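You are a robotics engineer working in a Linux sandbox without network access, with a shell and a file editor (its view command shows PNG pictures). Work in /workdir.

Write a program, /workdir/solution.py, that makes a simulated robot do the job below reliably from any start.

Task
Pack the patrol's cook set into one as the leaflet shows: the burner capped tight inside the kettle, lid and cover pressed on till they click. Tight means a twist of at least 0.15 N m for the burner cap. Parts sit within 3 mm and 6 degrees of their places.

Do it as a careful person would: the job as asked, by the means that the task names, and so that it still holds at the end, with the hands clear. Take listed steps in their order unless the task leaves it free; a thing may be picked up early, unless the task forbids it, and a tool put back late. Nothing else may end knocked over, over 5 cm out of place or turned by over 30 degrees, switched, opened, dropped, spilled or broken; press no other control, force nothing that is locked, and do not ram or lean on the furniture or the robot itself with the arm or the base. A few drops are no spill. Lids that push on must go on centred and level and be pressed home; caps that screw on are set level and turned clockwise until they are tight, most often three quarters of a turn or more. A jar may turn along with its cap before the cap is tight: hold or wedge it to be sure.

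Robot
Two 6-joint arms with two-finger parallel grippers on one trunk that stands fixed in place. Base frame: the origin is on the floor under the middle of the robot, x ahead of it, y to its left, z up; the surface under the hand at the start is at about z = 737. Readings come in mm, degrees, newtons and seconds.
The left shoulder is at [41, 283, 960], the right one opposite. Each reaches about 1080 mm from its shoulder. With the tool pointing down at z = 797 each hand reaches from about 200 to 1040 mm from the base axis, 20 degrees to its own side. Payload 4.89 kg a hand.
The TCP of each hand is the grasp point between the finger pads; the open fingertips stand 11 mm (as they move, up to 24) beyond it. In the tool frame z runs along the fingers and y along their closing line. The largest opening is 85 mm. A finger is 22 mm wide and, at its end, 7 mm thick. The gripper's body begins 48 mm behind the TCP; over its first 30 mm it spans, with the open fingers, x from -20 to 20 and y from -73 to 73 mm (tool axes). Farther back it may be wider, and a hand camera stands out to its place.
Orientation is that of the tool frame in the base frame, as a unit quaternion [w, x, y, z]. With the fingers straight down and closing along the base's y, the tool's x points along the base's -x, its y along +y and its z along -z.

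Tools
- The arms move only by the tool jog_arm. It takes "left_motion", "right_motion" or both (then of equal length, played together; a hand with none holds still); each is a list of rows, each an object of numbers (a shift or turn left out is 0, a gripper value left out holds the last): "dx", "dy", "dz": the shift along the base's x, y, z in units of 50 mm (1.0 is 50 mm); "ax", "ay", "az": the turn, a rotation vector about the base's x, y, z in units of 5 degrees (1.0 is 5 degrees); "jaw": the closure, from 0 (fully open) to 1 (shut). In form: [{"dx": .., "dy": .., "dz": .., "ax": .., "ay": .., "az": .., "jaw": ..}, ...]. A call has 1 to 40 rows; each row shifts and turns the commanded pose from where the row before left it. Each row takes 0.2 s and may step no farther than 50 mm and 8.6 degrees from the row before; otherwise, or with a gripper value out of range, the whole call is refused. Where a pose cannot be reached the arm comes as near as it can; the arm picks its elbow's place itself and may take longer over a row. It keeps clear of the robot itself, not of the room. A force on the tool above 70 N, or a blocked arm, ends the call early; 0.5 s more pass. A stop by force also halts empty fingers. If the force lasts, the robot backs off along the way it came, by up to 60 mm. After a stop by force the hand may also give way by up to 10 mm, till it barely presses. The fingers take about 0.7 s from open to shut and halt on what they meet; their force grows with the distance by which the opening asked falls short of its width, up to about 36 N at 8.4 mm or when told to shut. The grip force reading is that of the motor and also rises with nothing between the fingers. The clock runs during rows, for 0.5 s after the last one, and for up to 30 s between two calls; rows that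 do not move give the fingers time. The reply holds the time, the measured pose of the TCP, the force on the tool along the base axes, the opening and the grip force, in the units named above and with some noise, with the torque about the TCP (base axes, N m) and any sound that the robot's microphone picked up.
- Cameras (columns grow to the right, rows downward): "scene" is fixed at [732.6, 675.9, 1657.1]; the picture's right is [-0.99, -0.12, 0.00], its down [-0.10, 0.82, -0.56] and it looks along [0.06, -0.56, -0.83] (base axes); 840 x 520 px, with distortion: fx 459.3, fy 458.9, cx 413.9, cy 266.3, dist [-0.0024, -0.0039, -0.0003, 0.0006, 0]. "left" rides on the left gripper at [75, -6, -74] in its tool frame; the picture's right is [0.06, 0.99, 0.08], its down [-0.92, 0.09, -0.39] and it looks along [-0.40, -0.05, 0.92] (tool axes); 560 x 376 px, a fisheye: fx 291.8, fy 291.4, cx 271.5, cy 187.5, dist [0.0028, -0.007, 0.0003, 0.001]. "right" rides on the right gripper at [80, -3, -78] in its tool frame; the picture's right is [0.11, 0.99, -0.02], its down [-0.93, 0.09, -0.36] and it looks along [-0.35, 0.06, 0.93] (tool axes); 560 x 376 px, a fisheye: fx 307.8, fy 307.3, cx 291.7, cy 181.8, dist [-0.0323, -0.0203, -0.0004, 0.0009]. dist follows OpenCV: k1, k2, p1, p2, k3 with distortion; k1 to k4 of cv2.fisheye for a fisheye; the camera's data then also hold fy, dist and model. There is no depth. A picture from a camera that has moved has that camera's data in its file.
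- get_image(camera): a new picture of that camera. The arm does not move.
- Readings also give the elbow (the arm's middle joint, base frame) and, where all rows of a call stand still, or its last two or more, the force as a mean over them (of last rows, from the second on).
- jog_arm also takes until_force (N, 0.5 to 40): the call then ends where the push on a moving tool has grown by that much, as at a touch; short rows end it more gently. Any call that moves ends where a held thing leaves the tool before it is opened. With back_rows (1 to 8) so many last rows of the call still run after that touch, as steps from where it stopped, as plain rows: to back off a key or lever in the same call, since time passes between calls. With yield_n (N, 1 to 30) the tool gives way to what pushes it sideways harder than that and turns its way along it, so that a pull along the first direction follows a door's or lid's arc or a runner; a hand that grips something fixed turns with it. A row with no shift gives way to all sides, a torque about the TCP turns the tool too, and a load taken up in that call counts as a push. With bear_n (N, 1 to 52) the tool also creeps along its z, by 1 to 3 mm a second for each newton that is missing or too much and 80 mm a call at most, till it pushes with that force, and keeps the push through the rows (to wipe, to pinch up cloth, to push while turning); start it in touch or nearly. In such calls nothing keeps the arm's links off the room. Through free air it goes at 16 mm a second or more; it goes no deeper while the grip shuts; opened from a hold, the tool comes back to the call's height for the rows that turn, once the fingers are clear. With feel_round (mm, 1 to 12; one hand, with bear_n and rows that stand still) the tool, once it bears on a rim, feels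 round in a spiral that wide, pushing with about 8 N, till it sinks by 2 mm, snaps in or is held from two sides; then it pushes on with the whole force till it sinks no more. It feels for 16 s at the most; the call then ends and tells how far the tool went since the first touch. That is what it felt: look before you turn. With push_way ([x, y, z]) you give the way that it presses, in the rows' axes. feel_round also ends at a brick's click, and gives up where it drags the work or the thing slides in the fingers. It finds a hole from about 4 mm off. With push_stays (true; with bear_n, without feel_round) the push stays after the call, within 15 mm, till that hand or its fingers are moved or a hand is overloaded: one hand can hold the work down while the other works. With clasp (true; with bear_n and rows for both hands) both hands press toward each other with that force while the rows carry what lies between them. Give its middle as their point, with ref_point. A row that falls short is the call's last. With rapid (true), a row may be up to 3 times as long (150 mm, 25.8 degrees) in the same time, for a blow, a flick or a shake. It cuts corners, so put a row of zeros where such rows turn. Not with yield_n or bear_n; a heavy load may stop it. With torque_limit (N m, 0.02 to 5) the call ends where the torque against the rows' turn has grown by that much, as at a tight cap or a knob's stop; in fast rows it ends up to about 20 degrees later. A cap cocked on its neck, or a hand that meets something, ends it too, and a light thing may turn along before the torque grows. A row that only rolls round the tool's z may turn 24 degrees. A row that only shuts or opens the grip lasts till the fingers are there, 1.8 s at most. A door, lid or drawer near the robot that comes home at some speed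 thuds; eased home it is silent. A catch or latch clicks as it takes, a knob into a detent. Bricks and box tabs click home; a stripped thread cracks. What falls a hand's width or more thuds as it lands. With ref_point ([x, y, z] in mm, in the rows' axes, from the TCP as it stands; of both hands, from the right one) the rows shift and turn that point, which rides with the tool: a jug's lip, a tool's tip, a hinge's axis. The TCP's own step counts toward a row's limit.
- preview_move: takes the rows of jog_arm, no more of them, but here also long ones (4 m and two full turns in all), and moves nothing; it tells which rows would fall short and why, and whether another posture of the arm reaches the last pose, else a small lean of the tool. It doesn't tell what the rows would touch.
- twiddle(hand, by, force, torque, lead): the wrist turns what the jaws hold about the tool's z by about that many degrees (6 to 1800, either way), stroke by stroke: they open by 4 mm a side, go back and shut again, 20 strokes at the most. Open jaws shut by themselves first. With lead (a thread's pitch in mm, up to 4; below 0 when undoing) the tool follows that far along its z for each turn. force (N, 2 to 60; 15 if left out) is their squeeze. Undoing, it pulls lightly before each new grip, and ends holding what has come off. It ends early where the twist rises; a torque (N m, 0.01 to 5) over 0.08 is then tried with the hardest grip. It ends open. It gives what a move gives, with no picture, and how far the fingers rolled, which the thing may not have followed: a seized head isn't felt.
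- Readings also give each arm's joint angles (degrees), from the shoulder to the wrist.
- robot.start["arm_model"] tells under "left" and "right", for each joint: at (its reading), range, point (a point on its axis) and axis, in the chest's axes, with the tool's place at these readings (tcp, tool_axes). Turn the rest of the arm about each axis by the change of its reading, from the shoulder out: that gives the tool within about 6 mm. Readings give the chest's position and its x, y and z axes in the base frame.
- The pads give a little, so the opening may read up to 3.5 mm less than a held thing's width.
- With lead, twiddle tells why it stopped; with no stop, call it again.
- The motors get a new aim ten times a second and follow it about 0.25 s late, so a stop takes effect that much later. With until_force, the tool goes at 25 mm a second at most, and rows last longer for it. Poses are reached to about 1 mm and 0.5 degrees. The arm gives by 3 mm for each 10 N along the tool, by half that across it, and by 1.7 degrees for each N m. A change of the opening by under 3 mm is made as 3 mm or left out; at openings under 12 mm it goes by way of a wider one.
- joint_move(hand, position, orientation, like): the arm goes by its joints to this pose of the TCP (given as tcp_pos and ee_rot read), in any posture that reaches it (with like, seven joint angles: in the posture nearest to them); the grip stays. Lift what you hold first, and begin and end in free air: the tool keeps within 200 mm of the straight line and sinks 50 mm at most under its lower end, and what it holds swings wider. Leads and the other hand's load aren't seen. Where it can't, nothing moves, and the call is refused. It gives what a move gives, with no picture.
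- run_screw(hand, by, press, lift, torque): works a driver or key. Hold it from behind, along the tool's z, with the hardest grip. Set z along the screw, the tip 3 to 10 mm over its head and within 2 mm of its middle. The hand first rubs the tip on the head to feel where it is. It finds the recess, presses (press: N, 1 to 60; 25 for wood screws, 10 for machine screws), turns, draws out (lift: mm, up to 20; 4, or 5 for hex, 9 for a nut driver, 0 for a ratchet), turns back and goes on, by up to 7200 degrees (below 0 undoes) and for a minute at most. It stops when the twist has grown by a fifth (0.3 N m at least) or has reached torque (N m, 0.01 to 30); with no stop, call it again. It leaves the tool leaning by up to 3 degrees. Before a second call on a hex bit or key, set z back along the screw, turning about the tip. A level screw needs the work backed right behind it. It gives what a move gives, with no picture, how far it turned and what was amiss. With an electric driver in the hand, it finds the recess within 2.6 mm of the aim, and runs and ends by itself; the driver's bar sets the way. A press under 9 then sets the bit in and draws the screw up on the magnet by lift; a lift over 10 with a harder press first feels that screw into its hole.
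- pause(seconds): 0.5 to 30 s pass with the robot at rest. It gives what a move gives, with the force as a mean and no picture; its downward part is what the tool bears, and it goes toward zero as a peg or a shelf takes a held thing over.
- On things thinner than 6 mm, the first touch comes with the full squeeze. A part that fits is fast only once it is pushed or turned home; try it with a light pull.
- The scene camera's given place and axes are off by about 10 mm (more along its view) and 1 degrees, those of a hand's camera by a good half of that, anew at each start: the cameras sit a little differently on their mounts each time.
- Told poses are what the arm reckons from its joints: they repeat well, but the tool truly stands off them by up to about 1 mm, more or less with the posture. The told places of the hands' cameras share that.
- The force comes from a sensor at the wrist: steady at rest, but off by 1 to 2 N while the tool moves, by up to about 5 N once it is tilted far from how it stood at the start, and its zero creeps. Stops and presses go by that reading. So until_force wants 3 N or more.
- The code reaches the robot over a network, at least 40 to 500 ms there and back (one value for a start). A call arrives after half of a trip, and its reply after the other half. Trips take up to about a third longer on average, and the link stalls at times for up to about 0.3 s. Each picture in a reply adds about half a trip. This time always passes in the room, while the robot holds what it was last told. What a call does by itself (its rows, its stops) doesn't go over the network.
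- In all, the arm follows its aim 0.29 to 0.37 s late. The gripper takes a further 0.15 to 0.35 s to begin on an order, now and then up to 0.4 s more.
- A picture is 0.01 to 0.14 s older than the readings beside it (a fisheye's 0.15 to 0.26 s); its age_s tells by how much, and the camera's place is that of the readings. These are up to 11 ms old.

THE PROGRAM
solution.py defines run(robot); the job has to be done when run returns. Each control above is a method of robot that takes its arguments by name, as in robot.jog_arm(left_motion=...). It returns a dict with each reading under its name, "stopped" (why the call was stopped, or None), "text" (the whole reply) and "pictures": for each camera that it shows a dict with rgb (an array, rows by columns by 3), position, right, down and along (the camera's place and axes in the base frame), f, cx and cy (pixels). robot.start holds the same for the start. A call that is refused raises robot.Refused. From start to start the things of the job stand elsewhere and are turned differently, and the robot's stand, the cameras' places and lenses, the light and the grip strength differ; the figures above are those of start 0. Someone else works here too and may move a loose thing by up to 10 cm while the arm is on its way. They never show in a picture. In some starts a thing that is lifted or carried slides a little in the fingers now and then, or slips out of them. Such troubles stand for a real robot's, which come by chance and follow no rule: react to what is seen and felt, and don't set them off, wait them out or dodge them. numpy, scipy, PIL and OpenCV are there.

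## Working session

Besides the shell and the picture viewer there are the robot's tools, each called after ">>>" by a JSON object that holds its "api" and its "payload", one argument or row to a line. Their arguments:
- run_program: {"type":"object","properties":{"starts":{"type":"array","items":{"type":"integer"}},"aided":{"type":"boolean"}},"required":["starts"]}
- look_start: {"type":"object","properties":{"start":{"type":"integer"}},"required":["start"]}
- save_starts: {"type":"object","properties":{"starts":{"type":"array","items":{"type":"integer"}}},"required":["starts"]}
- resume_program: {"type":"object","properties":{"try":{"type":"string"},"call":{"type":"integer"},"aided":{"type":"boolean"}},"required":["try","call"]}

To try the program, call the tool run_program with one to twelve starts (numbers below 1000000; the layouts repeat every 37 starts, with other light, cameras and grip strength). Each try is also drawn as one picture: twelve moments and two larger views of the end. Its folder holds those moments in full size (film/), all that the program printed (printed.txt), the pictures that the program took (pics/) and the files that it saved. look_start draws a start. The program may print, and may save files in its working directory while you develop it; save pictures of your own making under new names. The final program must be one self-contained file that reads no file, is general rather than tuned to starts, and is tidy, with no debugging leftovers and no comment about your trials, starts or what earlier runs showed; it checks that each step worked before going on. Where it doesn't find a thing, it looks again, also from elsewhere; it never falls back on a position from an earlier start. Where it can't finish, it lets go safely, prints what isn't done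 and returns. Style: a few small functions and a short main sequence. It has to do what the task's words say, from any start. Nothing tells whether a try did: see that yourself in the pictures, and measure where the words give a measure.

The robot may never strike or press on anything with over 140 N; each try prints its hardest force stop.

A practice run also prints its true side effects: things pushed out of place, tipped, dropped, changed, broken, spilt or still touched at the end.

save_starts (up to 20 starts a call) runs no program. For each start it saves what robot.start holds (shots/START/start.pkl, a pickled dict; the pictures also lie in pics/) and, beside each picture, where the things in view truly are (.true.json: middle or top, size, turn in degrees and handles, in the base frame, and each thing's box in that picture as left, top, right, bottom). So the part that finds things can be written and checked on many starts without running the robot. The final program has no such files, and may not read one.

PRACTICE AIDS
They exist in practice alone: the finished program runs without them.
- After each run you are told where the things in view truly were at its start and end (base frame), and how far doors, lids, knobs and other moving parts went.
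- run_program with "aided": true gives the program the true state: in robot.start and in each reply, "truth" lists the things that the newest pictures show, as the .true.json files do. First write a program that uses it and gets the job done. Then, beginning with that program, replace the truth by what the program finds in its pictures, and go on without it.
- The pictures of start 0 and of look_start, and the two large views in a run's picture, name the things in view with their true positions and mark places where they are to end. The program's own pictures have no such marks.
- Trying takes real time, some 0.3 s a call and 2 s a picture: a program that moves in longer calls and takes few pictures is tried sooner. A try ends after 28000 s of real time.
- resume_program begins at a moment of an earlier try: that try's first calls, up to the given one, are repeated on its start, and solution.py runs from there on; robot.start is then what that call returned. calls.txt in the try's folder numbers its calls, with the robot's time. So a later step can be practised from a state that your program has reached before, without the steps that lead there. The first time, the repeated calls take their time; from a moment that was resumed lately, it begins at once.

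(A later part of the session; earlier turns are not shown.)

```bash
cd /workdir && wc -l main.py && sed -n 1,400p main.py
```

```text
802 main.py
"""Packs the cook set: nests the pots, caps the burner in the kettle, presses lid and cover on.

Every part is round, so the hand cameras find it by its circular edges.
Units are mm, degrees and newtons. A pose is [x, y, z, yaw, pitch, roll] of the TCP;
with all angles zero the fingers point straight down and the camera is on the robot's side.
"""
from collections import namedtuple
from dataclasses import dataclass

import cv2
import numpy as np
from scipy.signal import fftconvolve
from scipy.spatial import ConvexHull
from scipy.spatial.transform import Rotation

DOWN = Rotation.from_quat([0, 1, 0, 0])
UP = np.array([0, 0, 1, 0, 0, 0.])
REACH = 804       # longest usable stretch from shoulder to wrist
SEEN = .3         # match score from which a part counts as found
CENTRED = 1.3     # a part farther than this from its place is set again
TIGHT = .21       # twist, N m, that the cap has to withstand
GREEN, BRASS, GREY, ANY = (-1.25, 1, 0), (0, 1, -1.25), (0, -1, 1.3), (0, 0, 0)


class Trouble(Exception):
    """A step did not turn out as it should, and may be tried again."""


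class Hopeless(Exception):
    """The job cannot be finished."""


@dataclass(eq=False)
class Part:
    name: str
    host: str        # the part that it is centred on
    radius: float
    height: float
    seat: float      # height of its foot over the table when it is set in its place
    wall: float      # radius of the wall to pinch; 0 for a grip across the middle
    width: float     # its thickness between the fingers
    depth: float     # how far the fingertips reach below its top to pack it ...
    deep: float      # ... and to move it about on the table
    tint: tuple      # weights of red, green and blue whose sum its colour makes positive
    rings: list      # edges as (radius, height, 1 if brighter outside, -1 if darker, else 0)
    drop: float = 0  # height from which it slides home where the fingers have no room to follow
    foot: np.ndarray = None   # where the middle of its underside was last seen

    def resize(self, factor):
        for size in ('radius', 'height', 'seat', 'wall', 'width', 'depth', 'deep'):
            setattr(self, size, getattr(self, size) * factor)
        self.rings = [(r * factor, h * factor, sign) for r, h, sign in self.rings]

    @property
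    def rims(self):
        """The edges that neither its wall nor its contents can hide."""
        return [ring for ring in self.rings if ring[1] > 8]


def cook_set():
    """The parts at their nominal size, in the leaflet's order."""
    return [
        Part('stand', '', 82.8, 48, 0, 80.8, 3, 16, 16, GREEN,
             [(82.6, 47.2, 0), (80.8, 48.1, 1), (79, 5.6, -1)]),
        Part('large billy', 'stand', 77, 51.9, 3.85, 75.3, 3, 6.5, 16, GREY,
             [(77, 52, -1), (75.2, 51.1, 1), (73.1, 5.3, -1)]),
        Part('medium billy', 'stand', 71.3, 55.9, 7.7, 69.4, 3, 6.5, 16, GREY,
             [(71.2, 56, -1), (69.5, 55, 1), (67.3, 5.3, -1)]),
        Part('small billy', 'stand', 65.5, 59.6, 11.55, 63.6, 3, 6.5, 16, GREY,
             [(65.4, 59.6, -1), (63.7, 58.6, 1), (61.5, 5.3, -1)]),
        Part('kettle', 'small billy', 59.7, 59.6, 15.4, 45.2, 3, 8, 9, GREY,
             [(44.6, 60.6, 1), (47, 60.8, -1), (25.9, 5.2, -1)]),
        Part('burner', 'kettle', 24, 25, 19.25, 0, 41, 7, 7.5, BRASS,
             [(18.1, 25.9, 1), (19.8, 26.4, -1), (24.1, 18.8, 0)]),
        Part('flame ring', 'burner', 16.4, 17.4, 34.7, 0, 31.2, 6.5, 13, GREY,
             [(10.3, 18.5, 1), (15.7, 18.4, -1)]),
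        Part('cap', 'burner', 24, 19.6, 39.9, 0, 47.7, 8, 15, GREY,
             [(22.5, 20.3, -1), (23.9, 19, 1)]),
        Part('simmer ring', 'cap', 28, 13.5, 45.5, 0, 56, 7, 10, BRASS,
             [(11.3, 14.6, 1), (27.2, 14.4, 0)]),
        Part('lid', 'kettle', 47.6, 22.1, 70.5, 0, 20.6, 11, 11, GREY,
             [(10.6, 21.7, 1), (47.8, 9.2, 0)]),
        Part('cover', 'stand', 86.4, 74.6, 43.5, 0, 30.5, 19, 19, GREEN,
             [(14.9, 75, 0), (81.3, 53.5, 0)]),
    ]


# ---------------------------------------------------------------- geometry

def unit(angle):
    return np.array([np.cos(np.radians(angle)), np.sin(np.radians(angle))])


def apart(a, b):
    """Horizontal distance."""
    return np.linalg.norm(a[..., :2] - b[..., :2], axis=-1)


def grid_between(low, high, step):
    return np.moveaxis(np.mgrid[low[0]:high[0]:step, low[1]:high[1]:step], 0, -1)


def attitude(pose):
    return Rotation.from_euler('ZYX', pose[-3:], degrees=True) * DOWN


def angles(rotation, near_yaw):
    yaw, pitch, roll = (rotation * DOWN.inv()).as_euler('ZYX', degrees=True)
    return near_yaw + (yaw - near_yaw + 180) % 360 - 180, pitch, roll


def outline(rings):
    """Points round each ring, from the middle of the part's foot."""
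    circle = unit(np.arange(0, 360, 6)).T
    return np.array([np.c_[r * circle, np.full(len(circle), h)] for r, h, _ in rings])


def fingertip(gap):
    """How far the fingertips stand beyond the TCP at this opening."""
    return np.interp(gap, [0, 26, 40, 51, 65, 75, 85], [23.5, 23.3, 21.9, 20, 17, 14.3, 10.8])


# ---------------------------------------------------------------- seeing

class View:
    """A picture of a hand's fisheye camera; `error` is the turn and shift of its mount."""

    def __init__(self, picture, error):
        self.picture, self.error = picture, error
        self.position = np.array(picture['position'])
        self.axes = np.array([picture[axis] for axis in ('right', 'down', 'along')])
        self.centre = np.array([picture['cx'], picture['cy']])
        self.image = cv2.GaussianBlur(np.float32(picture['rgb']), (0, 0), .6)

    def project(self, points, error=None):
        error = self.error if error is None else error
        axes = Rotation.from_rotvec(error[:3], degrees=True).as_matrix() @ self.axes
        rays = (points - self.position) @ axes.T + error[3:]
        across = np.hypot(rays[..., :1], rays[..., 1:2]) + 1e-9
        theta = np.arctan2(across, rays[..., 2:])
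        theta *= np.polyval([*self.picture['dist'][::-1], 1], np.minimum(theta, 1.2) ** 2)
        return rays[..., :2] * theta / across * [self.picture['f'], self.picture['fy']] + self.centre

    def shows(self, pixels):
        inside = ((pixels > 2) & (pixels < np.array(self.image.shape[1::-1]) - 3)).all(-1)
        return inside & (apart(pixels, self.centre) < .95 * self.picture['f'])

    def sample(self, pixels):
        return cv2.remap(self.image, np.float32(pixels), None, cv2.INTER_CUBIC,
                         borderMode=cv2.BORDER_REPLICATE)

    def from_above(self, grid, z):
        """Colours, edges (complex, of length below 1) and coverage of a level plane."""
        pixels = self.project(np.dstack([grid, np.full(grid.shape[:2], z)]))
        covered = self.shows(pixels) & (apart(grid, self.position) < 330 + .5 * (self.position[2] - z))
        colours = cv2.GaussianBlur(self.sample(pixels), (0, 0), .7)
        slope = np.gradient(colours, axis=0) + 1j * np.gradient(colours, axis=1)
        return colours, slope * (covered / np.sqrt((abs(slope) ** 2).sum(2) + 25))[..., None], covered

    def edges_near(self, pixels, normals, signs, blur):
        """For each pixel, the distance along its normal to an edge, and that edge's clearness."""
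        steps = np.linspace(-2.5, 2.5, int(10 * blur) | 1) * blur
        lines = pixels[:, None] + normals[:, None] * steps[:, None]
        beside = normals[:, None, ::-1] * [1, -1]
        slope = np.gradient(np.mean([self.sample(lines + k * beside) for k in (-1, 0, 1)], 0), steps, axis=1)
        energy = (slope ** 2).sum(2) * (slope.sum(2) * signs[:, None] >= 0) * np.exp(-.5 * (steps / blur) ** 2)
        return energy ** 2 @ steps / ((energy ** 2).sum(1) + 1e-9), energy.max(1) / (energy.max(1) + 30)


def ring_kernel(radius, order):
    """Averages round a circle, turning each value back by `order` times its direction."""
    span = np.arange(-int(radius) - 3, int(radius) + 4)
    offsets = -(span[:, None] + 1j * span)
    weights = np.exp(-(abs(offsets) - radius) ** 2 / .7)
    return weights / weights.sum() * np.exp(-1j * order * np.angle(offsets))


def match(views, part, grid, slack=1):
    """How well, from 0 to 1, the views show the part standing at each grid point."""
    def round_circle(field, radius, order=0):
        return fftconvolve(field, ring_kernel(radius / (grid[1, 0, 0] - grid[0, 0, 0]), order), 'same').real

    total = coverage = 0
    for view in views:
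        score = 0
        for radius, height, sign in part.rings:
            colours, edges, covered = view.from_above(grid, part.foot[2] + height)
            edge = round_circle((edges ** 2).sum(2), radius, 2)
            if sign:
                edge = (edge + sign * round_circle(edges.sum(2) / 3 ** .5, radius, 1)) / 2
            score = score + edge / len(part.rings)
        tint = round_circle(covered * (colours @ part.tint) / (colours.mean(2) + 20), .82 * radius)
        total = total + cv2.dilate(score + 3 * np.minimum(tint, 0), np.ones((slack, slack)))
        coverage = coverage + round_circle(covered, radius)
    return total / np.maximum(coverage + .2, 1)


def fit(views, rings, pixels_of, guess, spread, blurs):
    """Adjusts the parameters of pixels_of(view, parameters) till the rings lie on edges."""
    signs, spread = np.array(rings)[:, 2:], np.array(spread)
    change = np.zeros(len(guess))
    for blur in blurs:
        normal_matrix, pull = np.eye(len(guess)) * blur ** 2, -change * blur ** 2
        for view in views:
            now = guess + spread * change
            pixels = pixels_of(view, now)
            shown = view.shows(pixels)
            if not shown.any():
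                continue
            normals = (np.roll(pixels, -1, 1) - np.roll(pixels, 1, 1))[shown][:, ::-1] * [-1, 1]
            normals /= np.linalg.norm(normals, axis=1, keepdims=True)
            misses, clearness = view.edges_near(pixels[shown], normals, (signs * shown)[shown], blur)
            slopes = np.array([((pixels_of(view, now + nudge) - pixels)[shown] * normals).sum(1) * 1e3
                               for nudge in np.diag(spread) * 1e-3])
            weighted = slopes * clearness / (1 + (2 * misses / blur) ** 2)
            normal_matrix += weighted @ slopes.T
            pull += weighted @ misses
        change += np.linalg.solve(normal_matrix, pull)
    return guess + spread * change


def locate(view, part, span):
    """Where the view shows the part, within span of its last place, and how well."""
    border = span + part.radius + 5
    grid = grid_between(part.foot - border, part.foot + border, 1.)
    score = np.where(apart(grid, part.foot) < span, match([view], part, grid), -1)
    guess = np.r_[grid.reshape(-1, 2)[score.argmax()], part.foot[2]]
    foot = fit([view], part.rings, lambda _, foot: view.project(outline(part.rings) + foot),
               guess, [5, 5, 1], (2, 1.5, 1.5, 1, 1, 1))
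    return foot[:2], score.max()


# ---------------------------------------------------------------- moving

class Arm:
    def __init__(self, robot, side):
        self.robot, self.side, self.reply = robot, side, robot.start
        self.sign = 1 if side == 'left' else -1
        self.base = np.add(robot.start['arm_model'][side]['point'][0], robot.start['chest position'])
        self.camera_error = np.zeros(6)
        self.heard = ''

    def read(self, name):
        return self.reply[f'{self.side}_{name}']

    @property
    def pose(self):
        position = np.array(self.read('tcp_pos'))
        rotation = Rotation.from_quat(np.roll(self.read('ee_rot'), -1))
        return np.r_[position, angles(rotation, self.heading(position))]

    def heading(self, point):
        """Direction of the arm's plane with the hand over this point: the middle of its yaws."""
        x, y = point[:2] - self.base[:2]
        return np.degrees(np.arctan2(y, x) + self.sign * np.arcsin(133 / np.hypot(x, y)))

    def stretch(self, pose):
        """Distance from the shoulder to the first wrist joint in this pose."""
        along = attitude(pose).apply([0, 0, 1])
        wrist = pose[:3] - 242 * along
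        normal = np.r_[unit(self.heading(wrist) + 90), 0]
        link = np.cross(along, normal)
        span = wrist - 100 * link / np.linalg.norm(link) - self.base
        return np.linalg.norm(span - normal * (span @ normal))

    def within_reach(self, pose):
        pose = np.array(pose, float)
        while self.stretch(pose) > REACH + 3:
            pose[:2] -= 2 * unit(self.heading(pose))
        return pose

    def jog(self, rows, **limits):
        """Plays the rows; returns why they were stopped, if they were."""
        for first in range(0, len(rows), 40):
            self.reply = self.robot.jog_arm(**{f'{self.side}_motion': rows[first:first + 40]}, **limits)
            self.heard += str(self.reply.get('heard') or '')
            if self.reply['stopped']:
                return self.reply['stopped']

    def rows_through(self, poses, step):
        way = [self.pose]
        for start, end in zip([way[0], *poses], poses):
            count = int(max(np.linalg.norm((end - start)[:3]) / step, abs(end - start)[3:].sum() / 8)) + 1
            way += [self.within_reach(pose) for pose in np.linspace(start, end, count + 1)[1:]]
        moves = [np.r_[(b - a)[:3] / 50, (attitude(b) * attitude(a).inv()).as_rotvec(degrees=True) / 5]
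                 for a, b in zip(way, way[1:])]
        return [dict(zip(('dx', 'dy', 'dz', 'ax', 'ay', 'az'), move.tolist())) for move in moves]

    def move(self, *poses, step=40, gap=None):
        """Goes through the poses and comes to rest, setting the opening on the way."""
        rows = self.rows_through(poses, step) + [{'dx': 0}] * 2
        if gap is not None:
            rows[0]['jaw'] = float(1 - gap / 85)
        if stopped := self.jog(rows):
            raise Trouble(stopped)

    def travel(self, pose, height, **options):
        """Goes to the pose, crossing over at this height at least."""
        here = self.pose
        self.move(here + UP * max(height - here[2], 0), pose + UP * max(height - pose[2], 0), pose, **options)

    def settle(self, pose):
        for _ in range(3):
            if np.linalg.norm(self.pose - pose) > .5:
                self.move(pose, step=10)
        if np.linalg.norm(self.pose - pose) > 3:
            raise Trouble('the hand did not get to its place')

    def feel(self, pose, step=2.5):
        """Goes slowly toward the pose till it touches; returns the height that was left."""
        self.jog(self.rows_through([pose], step), until_force=3.5)
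        return self.pose[2] - pose[2]

    def push(self, force):
        """Changes the downward push to this force, making up for the way the arm gives."""
        more = force - self.read('ft_force')[2]
        dx, dy, dz = (np.r_[.083 * unit(self.heading(self.pose)), .58] * -more / 50 / 4).tolist()
        self.jog([dict(dx=dx, dy=dy, dz=dz)] * 4 + [{'dx': 0}] * 2)

    def open_to(self, gap):
        self.jog([{'jaw': float(1 - min(gap, 85) / 85)}] + [{'dx': 0}] * 3)

    def look(self):
        return View(self.robot.get_image(camera=self.side)['pictures'][self.side], self.camera_error)


class Grasp(namedtuple('Grasp', 'arm part depth twist side lean')):
    """A way to hold a part: yaw from the arm's heading, side of the wall, outward lean."""

    def pose(self, foot, slide=np.zeros(5)):
        """The hand's pose with the part upright at foot, after a slide (shift, tilt) in the fingers."""
        part, yaw = self.part, self.arm.heading(foot) + self.twist
        depth = self.depth - 5 * np.sin(np.radians(self.lean))
        pinched = foot + np.r_[self.side * part.wall * unit(yaw + 90), part.height - depth]
        pad = slide[:3] + [-6 * np.sign(self.lean), 0, fingertip(part.width)]
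        rotation = attitude([yaw, self.lean, 0]) * Rotation.from_rotvec([*-slide[3:], 0], degrees=True)
        return np.r_[pinched - rotation.apply(pad), angles(rotation, yaw)]

    def reaches(self, foot):
        return self.arm.stretch(self.pose(foot)) < REACH

    def holds(self):
        return max(1.2, self.part.width - 4) < self.arm.read('finger_gap') < self.part.width + 4

    def seen_slide(self):
        """How the part lies in the fingers, by the hand's camera."""
        view, hand, part = self.arm.look(), self.arm.pose, self.part

        def pixels_of(_, slide):
            held = self.pose(part.foot, slide)
            turn = (attitude(held) * attitude(hand).inv()).as_matrix()
            return view.project((outline(part.rings) + part.foot - held[:3]) @ turn + hand[:3])

        tilt = part.radius / 20
        return fit([view], part.rings, pixels_of, np.zeros(5), [3, .5, 3, tilt, tilt],
                   (8, 6, 4, 3, 2, 2, 1.5, 1.5, 1, 1))


# ---------------------------------------------------------------- the table and what stands on it

class Bench:
    """Knows where the parts are, and finds them again."""
    GRID = grid_between((330, -830), (1200, 830), 2.5)

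    def __init__(self, robot):
        self.arms = [Arm(robot, 'left'), Arm(robot, 'right')]
        self.parts = {part.name: part for part in cook_set()}
        self.stack = [self.parts['stand']]
        self.z = 740.     # the table's rough height, till it is seen and felt
        self.area = None
        for part in self.parts.values():
            part.foot = np.array([0, 0, self.z])

    def standing(self, but=()):
        """Rows of x, y, radius and top of the parts."""
        return np.array([[*part.foot[:2], part.radius, part.foot[2] + part.height]
                         for part in self.parts.values() if part not in but])

    def room(self, points, but=()):
        """Distance from each point to each part."""
        others = self.standing(but)
        return apart(points[..., None, :], others) - others[:, 2]

    def note(self, part, place):
        """Takes down a part's new place; what is packed with it has moved along."""
        shift = np.r_[place - part.foot[:2], 0]
        for each in self.stack if part in self.stack else [part]:
            each.foot = each.foot + shift

    def park(self, but=None):
        for arm in self.arms:
            aside = np.array([480, 640 * arm.sign, self.z + 300, 0, 0, 0])
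            if arm is not but and apart(arm.pose, aside) > 20:
                arm.travel(aside, self.z + 150, step=45)

    def go(self, arm, pose, gap=85):
        """Takes the empty hand to a pose, over the parts and with the other hand out of its way."""
        self.park(but=arm)
        arm.travel(pose, max(self.z + 105, self.standing()[:, 3].max() + 35), gap=gap)
```

```bash
cd /workdir && sed -n 400,900p main.py
```

```text
    def overviews(self, yaw):
        """Views from high up that cover the table."""
        for arm in self.arms:
            for x, y, lean in ((560, 150, 0), (700, 120, 0), (860, 180, -15),
                               (860, 480, -15), (660, 500, 0), (500, 450, 0)):
                self.go(arm, np.array([x + 10 * arm.sign, y * arm.sign, self.z + 345, yaw * arm.sign, lean, 0]))
                yield arm.look()

    def find(self, views, parts, slack=1):
        """Places the parts where the views show them best; returns those that they don't show."""
        scores = {part: match(views, part, self.GRID, slack) for part in parts}
        while scores:
            best = max(scores, key=lambda part: scores[part].max())
            if scores[best].max() < SEEN:
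                break
            self.note(best, self.GRID.reshape(-1, 2)[scores.pop(best).argmax()])
            for part, score in scores.items():
                score[apart(self.GRID, best.foot) < best.radius + part.radius - 10] = 0
        return list(scores)

    def calibrate(self, views, parts, z_spread, blurs):
        """Fits the cameras' mounts, the table's height, the set's size and the parts' places."""
        rings = [ring for part in parts for ring in part.rims]
        owners = [index for index, part in enumerate(parts) for _ in part.rims]
        points, (left, right) = outline(rings), (arm.camera_error for arm in self.arms)

        def feet(values):
            return np.c_[values[14:].reshape(-1, 2), np.full(len(parts), values[12])]

        def pixels_of(view, values):
            return view.project(points * values[13] + feet(values)[owners, None],
                                values[:6] if view.error is left else values[6:12])

        guess = np.r_[left, right, self.z, 1, np.ravel([part.foot[:2] for part in parts])]
        spread = [1, 1, 1, 6, 6, 6] * 2 + [z_spread, .03] + [10, 10] * len(parts)
        values = fit(views, rings, pixels_of, guess, spread, blurs)
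        left[:], right[:], self.z = values[:6], values[6:12], values[12]
        for part, foot in zip(parts, feet(values)):
            part.foot = foot
        for part in self.parts.values():
            part.foot[2] = self.z
            part.resize(values[13])

    def outline_area(self, views):
        """Marks what is surely table: the parts' spread, and from there up to the near edge."""
        _, edges, covered = zip(*(view.from_above(self.GRID, self.z) for view in views))
        lines = sum((edge ** 2).sum(2) for edge in edges) / (sum(covered) + 1)
        rims = np.vstack([outline([(r, 0, 0)])[0, :, :2] + [x, y] for x, y, r, _ in self.standing()])
        candidates = []
        for angle in np.arange(-40, 40, .25):
            ahead = (rims @ unit(angle)).min() + 10 - self.GRID @ unit(angle)
            votes, _ = np.histogram(ahead, 40, (0, 200), weights=(lines * np.exp(-2j * np.radians(angle))).real)
            candidates.append((votes.max(), angle, (rims @ unit(angle)).min() - max(5 * votes.argmax() - 35, 0)))
        _, angle, front = max(candidates)
        self.area = ConvexHull(np.vstack([rims, rims - np.outer(rims @ unit(angle) - front, unit(angle))])).equations

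    def spots(self, radius):
        """Places where a thing of this radius stands wholly on the table."""
        points = self.GRID[::3, ::3].reshape(-1, 2)
        return points[(points @ self.area[:, :2].T + self.area[:, 2]).max(1) < 2 - radius]

    def touch_table(self, arm):
        spots = self.spots(30)
        cost = np.maximum(60 - self.room(spots).min(1), 0) * 20 + abs(apart(spots, arm.base) - 700)
        for _ in range(3):
            spot = spots[cost.argmin()]
            pose = np.r_[spot, self.z + fingertip(0), arm.heading(spot), 0, 0]
            self.go(arm, pose + 90 * UP, gap=0)
            if arm.feel(pose + 18 * UP, step=5) < 3 and arm.feel(pose - 22 * UP, step=1.5) > 3:
                return arm.pose[2] - fingertip(0)
            cost[apart(spots, spot) < 120] = np.inf
        raise Hopeless('the table top could not be felt')

    def views_around(self, arm):
        """Close views of a part from all sides, which show how the camera sits on the hand."""
        part = min(self.parts.values(), key=lambda part: abs(apart(part.foot, arm.base) - 600) - 2 * part.radius)
        for yaw in arm.heading(part.foot) + np.linspace(-150, 150, 5):
            self.go(arm, np.r_[part.foot[:2] + 25 * unit(yaw), self.z + 125, yaw, 0, 0])
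            yield arm.look()

    def survey(self):
        """Finds all parts. The billies differ by size alone, so the others give the scale first."""
        parts, views = list(self.parts.values()), []
        distinct = [self.parts[name] for name in ('stand', 'cover', 'lid', 'simmer ring', 'flame ring')]
        for yaw in (0, 40, -40):
            views += self.overviews(yaw)
            missing = self.find(views, distinct, slack=4)
            if len(missing) < 3:
                self.calibrate(views, [p for p in distinct if p not in missing], 10, (8, 8, 6, 6, 4, 4, 3, 2, 2))
                missing = self.find(views, parts)
            if not missing:
                break
        else:
            raise Hopeless('not found: ' + ', '.join(part.name for part in missing))
        self.outline_area(views)
        heights = []
        for arm in self.arms[::-1]:
            heights.append(self.touch_table(arm))
            views += self.views_around(arm)
        self.z = np.mean(heights) if np.ptp(heights) < 3 else min(heights)
        self.calibrate(views, parts, .01, (10, 8, 6, 4, 3, 2, 2, 1.5, 1.5, 1, 1))

    def look_round(self):
        """Finds the loose parts and the stack anew."""
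        parts = [part for part in self.parts.values() if part not in self.stack] + self.stack[:4][-1:]
        views = []
        for yaw in (0, 40):
            views += self.overviews(yaw)
            if not (missing := self.find(views, parts)):
                return
        raise Hopeless('not found upright on the table: ' + ', '.join(part.name for part in missing))

    def close_view(self, arm, part):
        """A view from as nearly above the part as keeps all of it in the picture."""
        beyond = 77 - max(8, .62 * part.radius - 8)
        z = max(part.foot[2] + part.height + 45 + 1.2 * max(0, part.radius - 30), self.z + 105)
        poses = [np.r_[part.foot[:2] + beyond * unit(yaw), z, yaw, 0, 0]
                 for yaw in arm.heading(part.foot) + arm.sign * np.arange(0, 161, 20)]
        self.go(arm, min(poses, key=lambda pose: max(arm.stretch(pose), REACH)))
        return arm.look()

    def confirm(self, arm, part):
        """Measures a part's place from close by; it is trouble if the part has moved."""
        view = self.close_view(arm, part)
        place, score = locate(view, part, 8)
        if score < SEEN:
            self.look_round()
            raise Trouble(f'the {part.name} was not where it had been')
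        self.note(part, place)
        return view


# ---------------------------------------------------------------- handling

def clearance(bench, grasp, foot):
    """Least distance of the open fingers, the gripper and its camera from the other parts."""
    half, tip = grasp.part.width / 2 + 8, fingertip(grasp.part.width)
    sections = [(0, 11, half + 7), (20, 12, half + 13), (38, 14, half + 17), (48, 19, half + 32),
                (62, 20, 72), (95, 38, 30)]
    hull = [[x * deep, y * wide, tip - up] for up, deep, wide in sections for x in (-1, 0, 1) for y in (-1, 1)]
    hull += [[x, y, -55] for x in (65, 100) for y in (-22, 22)]
    pose, others = grasp.pose(foot), bench.standing(but=[grasp.part])
    points = (attitude(pose).apply(hull) + pose[:3])[:, None]
    others = others[apart(others, foot) > 15]
    return np.maximum(apart(points, others) - others[:, 2], points[..., 2] - others[:, 3]).min(initial=99)


def choose_grasp(bench, part, depth, twist):
    """The most upright grasp that a hand reaches, clear of the neighbours and near this twist."""
    lifted = np.r_[part.foot[:2], bench.z + 95]
    for lean in (0, 10, 18, 26, 34, 42):
        grasps = [Grasp(arm, part, part.deep if lean else depth, turn, side, lean)
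                  for arm in bench.arms for turn in range(-160, 161, 10) for side in (-1, 1)
                  if not lean or abs(turn) > 120]
        gaps = {grasp: clearance(bench, grasp, part.foot) for grasp in grasps if grasp.reaches(lifted)}
        if max(gaps.values(), default=0) > 2:
            return max((grasp for grasp in gaps if gaps[grasp] > 2),
                       key=lambda grasp: 6 * min(gaps[grasp], 14) - .5 * abs(grasp.twist - twist)
                       - .3 * max(grasp.arm.stretch(grasp.pose(lifted)), 600))
    raise Trouble(f'no hand can get at the {part.name}')


def grip(bench, grasp):
    """Takes hold of the part; returns by how much the camera misjudges its place in the fingers."""
    arm, part = grasp.arm, grasp.part
    pose = grasp.pose(part.foot)
    above = pose + (grasp.depth + 7) * UP
    in_kettle = part.foot[2] > bench.z and part.radius < 40
    bench.go(arm, above, gap=part.width + (4.5 if in_kettle else 13))
    arm.settle(above)
    place, score = locate(arm.look(), part, 12)
    if score < SEEN / 2 or apart(place, part.foot) > 3.5:
        raise Trouble('it has moved')
    if arm.feel(pose) > 2:
        raise Trouble('the fingers met something')
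    arm.settle(pose)
    arm.open_to(0)
    if not grasp.holds():
        raise Trouble('the fingers did not close on it')
    return grasp.seen_slide()


def carry(bench, grasp, foot):
    """Carries the held part over the others, to where it is about to enter its place."""
    arm, part = grasp.arm, grasp.part
    over = bench.standing(but=[part])[:, 3].max() + 17 - foot[2]
    pose = grasp.pose(foot)
    arm.travel(pose + UP * (19 if part.radius < 40 else over), pose[2] + over, step=22)


def lower(grasp, foot, misjudged, drop):
    """Lowers the held part to foot, allowing for a slide, and feeling round for the way in."""
    arm, part = grasp.arm, grasp.part
    if not grasp.holds():
        raise Trouble('it slipped out')
    slide = grasp.seen_slide() - misjudged
    if np.linalg.norm(slide * [1, 1, .5, part.radius / 57, part.radius / 57]) < 1.6:
        slide[:] = 0
    pose = grasp.pose(foot, slide)
    for aside in [(0, 0), *1.2 * unit(np.arange(0, 360, 60)).T, *2.4 * unit(np.arange(30, 360, 45)).T]:
        aim = pose + np.r_[aside, 0, 0, 0, 0]
        arm.settle(np.r_[aim[:2], arm.pose[2], aim[3:]])
        arm.feel(aim + (drop or -5) * UP)
        height = arm.pose[2] - pose[2] - drop
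        if -4 < height < 2:
            return
        if not 0 < height < 14:
            break
        arm.move(arm.pose + 4 * UP)
    raise Trouble(f'it came to rest {height:.0f} mm off its height')


def let_go(arm, rise=12):
    """Opens a little and draws the fingers off, then narrows them so that they catch nothing."""
    gap = arm.read('finger_gap')
    arm.open_to(max(gap + 4.5, 13))
    arm.jog([{'dz': rise / 150}] * 3 + [{'dx': 0}] * 2)
    arm.open_to(min(arm.read('finger_gap'), 40))


def transfer(bench, grasp, foot, drop=0):
    """Picks the part up and sets it down at foot; if that fails, puts it back where it was."""
    arm, part = grasp.arm, grasp.part
    lifted = np.r_[foot[:2], bench.z + 95]
    turned = [grasp._replace(twist=twist) for twist in range(-160, 161, 10)]
    placing = min(turned, key=lambda other: abs(other.twist - grasp.twist) + .5 * abs(other.twist)
                  - 1e4 * other.reaches(lifted) - 40 * min(clearance(bench, other, foot), 8))
    misjudged = grip(bench, grasp)
    try:
        carry(bench, placing, foot)
        lower(placing, foot, misjudged, drop)
        part.foot = foot
    except Trouble:
        arm.open_to(0)
        if grasp.holds():
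            carry(bench, grasp, part.foot)
            lower(grasp, part.foot, misjudged, 0)
        raise
    let_go(arm, grasp.depth + 3)


def persist(bench, part, step):
    """Repeats step(twist), with the hand turned otherwise each time, till it reports success."""
    for twist in (0, 40, -40, 80, -80, 20, -20, 60, -60, 0):
        try:
            if step(twist):
                return
        except Trouble as trouble:
            print(f'{part.name}: {trouble}; trying again')
            let_go(min(bench.arms, key=lambda arm: arm.pose[2]), 22)
    raise Hopeless(f'the {part.name} would not go to its place')


def free_spot(bench, part, arms, keep_clear):
    """A roomy place near the part that these arms reach, off the place meant for the stand."""
    spots = bench.spots(part.radius)
    gap = np.minimum(bench.room(spots, but=[part]).min(1), apart(spots, keep_clear) - 85) - part.radius
    far = np.max([apart(spots, arm.base) for arm in arms], 0)
    cost = apart(spots, part.foot) + 8 * np.maximum(45 - gap, 0) + 1e4 * (gap < 10) + 30 * np.maximum(far - 850, 0)
    return np.r_[spots[cost.argmin()], bench.z]


def relocate(bench, part, spot_for):
    """Moves a part across the table, to spot_for(arm)."""
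    def step(twist):
        grasp = choose_grasp(bench, part, part.deep, twist)
        bench.confirm(grasp.arm, part)
        transfer(bench, grasp, spot_for(grasp.arm))
        return True

    persist(bench, part, step)


def bring_stand_near(bench):
    """Sees to it that both hands reach the stand, moving what is in its way."""
    stand, *others = bench.parts.values()
    spots = np.vstack([stand.foot[:2], bench.spots(stand.radius)])
    gaps = bench.room(spots, but=[stand]) - stand.radius
    far = np.max([apart(spots, arm.base) for arm in bench.arms], 0)
    cost = ((gaps < 12) @ [100 + part.radius for part in others] + 1.5 * np.clip(35 - gaps, 0, 23).sum(1)
            + np.maximum(far - 820, 0) + 50 * np.maximum(far - 865, 0) + .1 * apart(spots, stand.foot))
    cost[1:] += 60
    if best := cost.argmin():
        for part in np.array(others)[gaps[best] < 12]:
            relocate(bench, part, lambda arm: free_spot(bench, part, [arm], spots[best]))
        relocate(bench, stand, lambda arm: np.r_[spots[best], bench.z])


# ---------------------------------------------------------------- packing

def lay_fingers_on(bench, arm, part, gap, twist=0):
    """Sets the fingertips on the part's top; returns how far the part stands above its seat."""
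    top = bench.z + part.seat + part.height
    pose = np.r_[part.foot[:2], top + fingertip(gap), arm.heading(part.foot) + twist, 0, 0]
    bench.go(arm, pose + 12 * UP, gap)
    arm.settle(pose + 12 * UP)
    return arm.feel(pose - 9 * UP, step=2) - 9


def lift_off(arm):
    arm.push(0)
    arm.jog([{'dz': .08}] * 2 + [{'dx': 0}] * 2)


def screw_tight(bench, arm, cap):
    """Turns the cap clockwise under the fingertips; their push keeps the burner from turning along."""
    start = None
    for force in (22, 22, 22, 44, 44, 54, 54, 63):
        height = lay_fingers_on(bench, arm, cap, gap=24, twist=160)
        start = height if start is None else start
        arm.push(force)
        stopped = arm.jog([{'az': -1.6, 'dz': -.0009}] * 40, torque_limit=TIGHT)
        lift_off(arm)
        if stopped and 'torque' in stopped:
            height = lay_fingers_on(bench, arm, cap, gap=24, twist=arm.pose[3] - arm.heading(cap.foot))
            lift_off(arm)
            if height < start - 2:
                return height
    raise Hopeless('the cap would not screw down tight')


def tap_home(bench, arm, ring):
    height = lay_fingers_on(bench, arm, ring, gap=28)
    lift_off(arm)
    if height > 2:
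        raise Trouble('it sits too high')
    return height


def press_home(bench, arm, lid):
    """Presses on the knob, harder and harder, till it clicks."""
    height = lay_fingers_on(bench, arm, lid, gap=0)
    for force in range(10, 61, 5):
        arm.push(force)
        if 'snap' in arm.heard or 'click' in arm.heard:
            lift_off(arm)
            return height - 1
    lift_off(arm)
    raise Trouble('it did not click')


FASTENERS = {'cap': screw_tight, 'simmer ring': tap_home, 'lid': press_home, 'cover': press_home}


def off_centre(bench, arm, part, host):
    """How far the part is seen from its place in the host; infinity if it isn't there."""
    before = part.foot
    part.foot = np.r_[host.foot[:2], bench.z + part.seat]
    view = bench.close_view(arm, max(part, host, key=lambda each: each.radius))
    place, score = locate(view, part, 8)
    if score < SEEN:
        part.foot = np.r_[before[:2], bench.z]
        return np.inf
    bench.note(part, place)
    place, score = locate(view, host, 4)
    if part.radius < host.rings[0][0] and score > SEEN:
        bench.note(host, place)
    return apart(part.foot, host.foot)


def pack(bench, part):
    """Brings the part to the middle of its host, and fastens it if it is of that kind."""
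    host, fasten = bench.parts[part.host], FASTENERS.get(part.name)
    allowed = 2.4 if fasten else CENTRED

    def step(twist):
        nonlocal host, fasten, allowed
        grasp = choose_grasp(bench, part, part.depth, twist)
        arm = grasp.arm
        if grasp.lean:
            relocate(bench, part, lambda arm: free_spot(bench, part, [arm], host.foot))
            return False
        bench.confirm(arm, host)
        bench.confirm(arm, part)
        arm.heard = ''
        transfer(bench, grasp, np.r_[host.foot[:2], bench.z + part.seat], part.drop)
        off = off_centre(bench, arm, part, host)
        if fasten and off < allowed:
            part.seat += fasten(bench, arm, part)
            host, fasten = bench.parts[host.host or host.name], None
            off = off_centre(bench, arm, part, host)
        done, allowed = off < allowed, min(allowed + .4, 2.6)
        return done

    persist(bench, part, step)
    for below in bench.stack:
        below.rings, below.tint = below.rims, ANY
    bench.stack.append(part)


def run(robot):
    bench = Bench(robot)
    try:
        bench.survey()
        bring_stand_near(bench)
        for part in list(bench.parts.values())[1:]:
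            pack(bench, part)
    except (Trouble, Hopeless, robot.Refused) as reason:
        left = [name for name, part in bench.parts.items() if part not in bench.stack]
        print(f'Stopped: {reason}. Not packed: {", ".join(left)}.')
        let_go(min(bench.arms, key=lambda arm: arm.pose[2]), 22)
    bench.park()
```

```bash
cd /workdir && ls; ls exp runs | head -80; sed -n 1,80p exp/a1.py; cat ds.py truth.py mont.py; head -30 runs/013_start0/calls.txt; ls runs/013_start0
```

```text
cal0.pkl
cal1.pkl
ds.py
exp
geo.pkl
main.py
mont.py
pics
runs
sh.sh
shots
solution.py
start0
t_col.py
t_crop.py
t_det.py
t_geo.py
t_geo2.py
t_geo3.py
t_hand.py
t_loc.py
t_plan.py
t_stack.py
tab.py
tab2.py
truth.py
v
vis0.py
vis1.py
exp:
__pycache__
a1.py
e1.py
e2.py
e3.py
e4.py
e5.py
e6.py
lib.py

runs:
002_start1
004_start0
005_start16
006_start16
007_start16
008_start16
009_start16
010_start16
011_start16
012_start16
013_start0
013_start11
013_start2
013_start3
013_start5
013_start7
014_start0
015_start0
import json
from collections import namedtuple
import numpy as np, cv2
from scipy.spatial import ConvexHull
from scipy.spatial.transform import Rotation as Rot
DOWN=Rot.from_quat([0,1,0,0])
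FULL=dict(stand='cooker stand',large='large billy',medium='medium billy',small='small billy',kettle='camp kettle',burner='spirit burner',flame='flame ring',cap='burner cap',simmer='simmer ring',lid='camp kettle lid',cover='cooker cover')
Part=namedtuple('Part','radius height seat wall width depth')
PARTS=dict(stand=Part(82.8,48,0,80.8,3,14),large=Part(77,51.9,3.85,75.3,3,6.5),medium=Part(71.3,55.9,7.7,69.4,3,6.5),small=Part(65.5,59.6,11.55,63.6,3,6.5),
 kettle=Part(59.7,59.6,15.4,45.2,3,8),burner=Part(24,25,19.25,0,41,7),flame=Part(16.4,17.4,34.7,0,31.2,6.5),cap=Part(24,19.6,39.9,0,47.7,11),
 simmer=Part(28,13.5,45.5,0,56,6),lid=Part(47.6,22.1,70.5,0,20.6,10),cover=Part(86.4,74.6,43.5,0,30.5,14))
def wrap(a): return (a+180)%360-180
def unit(a): return np.array([np.cos(np.radians(a)),np.sin(np.radians(a))])
def turn(p): return Rot.from_euler('ZYX',p[3:],degrees=True)*DOWN
def tip(gap): return float(np.interp(gap,[0,26,40,51,65,75,85],[23.5,23.3,21.9,20,17,14.3,10.8]))
LOG=[];T={}
class Arm:
    def __init__(s,robot,side):
        s.robot=robot;s.side=side;s.sign=1 if side=='left' else -1;s.reply=robot.start
        s.base=np.array(robot.start['arm_model'][side]['point'][0])+robot.start['chest position']
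    def read(s,k): return s.reply[f'{s.side}_{k}']
    def heading(s,p):
        d=np.array(p[:2])-s.base[:2]
        return np.degrees(np.arctan2(d[1],d[0])+s.sign*np.arcsin(133/np.hypot(*d)))
    def stretch(s,p):
        a=turn(p).apply([0,0,1]); w=p[:3]-242*a; hd=s.heading(w); n=np.r_[unit(hd+90),0]
        k=np.cross(a,n); d=w-100*k/np.linalg.norm(k)-s.base
        return np.linalg.norm(d-n*(d@n))+(1e3 if abs(p[3]-hd)>166 else 0)
    @property
    def pose(s):
        p=np.array(s.read('tcp_pos')); e=(Rot.from_quat(np.roll(s.read('ee_rot'),-1))*DOWN.inv()).as_euler('ZYX',degrees=True)
        e[0]=s.heading(p)+wrap(e[0]-s.heading(p)); return np.r_[p,e]
    def jog(s,rows,**k):
        for i in range(0,len(rows),40):
            s.reply=s.robot.jog_arm(**{s.side+'_motion':rows[i:i+40]},**k)
            if s.reply['stopped'] or s.reply.get('heard'): print('   ',s.reply['time'],s.side,s.read('tcp_pos'),s.read('ft_force'),(s.reply['stopped'] or '')[:110],s.reply.get('heard'))
            if s.reply['stopped']: return s.reply['stopped']
    def move(s,*poses,step=40,gap=None,still=0,**k):
        way=[s.pose]
        for p in poses:
            a=way[-1];d=np.array(p)-a; n=int(np.ceil(max(np.linalg.norm(d[:3])/step,np.abs(d[3:]).sum()/8,1e-3)))
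            way+=[a+d*(i+1)/n for i in range(n)]
        rows=[dict(zip(['dx','dy','dz','ax','ay','az'],map(float,np.r_[(b-a)[:3]/50,(turn(b)*turn(a).inv()).as_rotvec(degrees=True)/5]))) for a,b in zip(way,way[1:])]
        if gap is not None: rows[0]['jaw']=float(1-gap/85)
        st=s.jog(rows+[{'dx':0}]*still,**k)
        if not st and np.linalg.norm(s.pose[:3]-poses[-1][:3])>3: print('    SHORT',s.side,np.round(poses[-1]),np.round(s.pose),s.stretch(np.array(poses[-1])))
        return st
    def grip(s,gap): s.jog([{'jaw':float(1-gap/85)},{'dx':0},{'dx':0}]); return s.read('finger_gap')
    def travel(s,p,z,**k):
        a=s.pose
        return s.move(np.r_[a[:2],max(a[2],z),a[3:]],np.r_[p[:2],max(p[2],z),p[3:]],p,**k)
    def settle(s,p):
        for _ in range(3):
            if np.linalg.norm((s.pose-p)[:2])<.4: break
            s.move(p,still=1)
    def look(s,tag):
        g=s.robot.get_image(camera=s.side); inv={v:k for k,v in FULL.items()}
        seen={inv.get(t['name'],t['name']):t for t in g['truth']}; T.update(seen)
        LOG.append(dict(tag=tag,side=s.side,pose=list(s.pose),gap=s.read('finger_gap'),truth=dict(T),seen=list(seen)))
        json.dump(LOG,open('log.json','w'))
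def xy(n): return np.array(T[n]['centre'][:2])
class Job:
    def __init__(s,robot):
        s.robot=robot; s.arms=[Arm(robot,'left'),Arm(robot,'right')]
        inv={v:k for k,v in FULL.items()}; T.update({inv.get(t['name'],t['name']):t for t in robot.start['truth']})
        s.z=T['stand']['foot_top_z'][0]; sc=s.sc=sum(T[n]['size'][0] for n in ['stand','large','medium','cover'])/(165.5+153.98+142.5+172.76)
        s.P={n:Part(*(np.array(p)*sc)) for n,p in PARTS.items()}; s.packed=[]
    def obstacles(s,but):
        return np.array([[*xy(n),p.radius,s.z+(p.height if n!='stand' else max([p.height]+[s.P[m].seat+s.P[m].height for m in s.packed]))] for n,p in s.P.items() if n!=but and n not in s.packed])
    def grasp_pose(s,n,c,foot,yaw,side,lean=0):
        p=s.P[n]; R=turn([0,0,0,yaw,lean,0]); depth=p.depth+(10 if lean and p.wall and n!='kettle' else 0)
        tipc=np.r_[c+side*p.wall*unit(yaw+90),foot+p.height-depth+(0 if n in('flame','cap','simmer') else 11*abs(np.sin(np.radians(lean))))]
        return np.r_[tipc-R.apply([0,0,tip(p.width)]),yaw,lean,0]
    def clearance(s,pose,n):
        g=s.P[n].width/2+8; t=tip(s.P[n].width)
        pts=np.array([[x*w,y*sy,t-h] for h,w,y in[(0,11,g+7),(20,12,g+13),(38,14,g+17),(48,19,g+32),(62,20,72),(95,38,30)] for x in(-1,0,1) for sy in(-1,1)]+[[x,y,-55] for x in(65,100) for y in(-22,22)])
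        w=turn(pose).apply(pts)+pose[:3]; O=s.obstacles(n)
        return np.maximum(np.linalg.norm(w[:,None,:2]-O[:,:2],axis=2)-O[:,2],w[:,None,2]-O[:,3]).min()
    def plan(s,n,arms=None,to=None):
        for lean in (0,10,18,26,34):
import json,glob,os,numpy as np,cv2
def load(run):
    L=json.load(open(f'{run}/log.json'))
    files=sorted(f for f in glob.glob(f'{run}/pics/*.png') if not os.path.basename(f).startswith('000_'))
    assert len(files)==len(L),(len(files),len(L))
    for l,f in zip(L,files): l['file']=f
    return L
def pic(l):
    f=l['file'] if isinstance(l,dict) else l
    d=json.load(open(f[:-4]+'.json')); d['rgb']=cv2.imread(f)[:,:,::-1].copy(); return d
import json,os,numpy as np
def truth(s):
    s=s%37; th={}
    for c in ['scene','left','right']:
        for t in json.load(open(f'/workdir/shots/{s}/pics/000_{c}.true.json'))['things']: th[t['name']]=t
    return th
FULL=dict(stand='cooker stand',large='large billy',medium='medium billy',small='small billy',kettle='camp kettle',burner='spirit burner',flame='flame ring',cap='burner cap',simmer='simmer ring',lid='camp kettle lid',cover='cooker cover')
import cv2,sys,numpy as np
def mont(files,out,cols,scale=1):
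    ims=[cv2.imread(f) if isinstance(f,str) else f for f in files]
    ims=[cv2.resize(i,None,fx=scale,fy=scale,interpolation=cv2.INTER_AREA if scale<1 else cv2.INTER_CUBIC) for i in ims]
    h=max(i.shape[0] for i in ims);w=max(i.shape[1] for i in ims)
    rows=(len(ims)+cols-1)//cols
    M=np.zeros((rows*h,cols*w,3),np.uint8)
    for k,i in enumerate(ims): M[k//cols*h:k//cols*h+i.shape[0],k%cols*w:k%cols*w+i.shape[1]]=i
    cv2.imwrite(out,M)
if __name__=='__main__':
    mont(sys.argv[4:],sys.argv[1],int(sys.argv[2]),float(sys.argv[3]))
1 3.1 s jog_arm
2 5.8 s jog_arm
3 6.1 s get_image
4 9.1 s jog_arm
5 9.4 s get_image
6 12.1 s jog_arm
7 12.4 s get_image
8 15.3 s jog_arm
9 15.6 s get_image
10 19.0 s jog_arm
11 19.2 s get_image
12 21.6 s jog_arm
13 21.9 s get_image
14 24.0 s jog_arm
15 24.3 s get_image
16 26.6 s jog_arm
17 27.1 s get_image
18 30.6 s jog_arm
19 30.9 s get_image
20 34.5 s jog_arm
21 34.8 s get_image
22 42.1 s jog_arm
23 42.4 s get_image
24 46.0 s jog_arm
25 46.3 s get_image
26 52.0 s jog_arm
27 54.4 s jog_arm
28 54.8 s get_image
29 57.7 s jog_arm
30 58.0 s get_image
calls.txt
film
film.png
log.json
pics
printed.txt
solution.py
```

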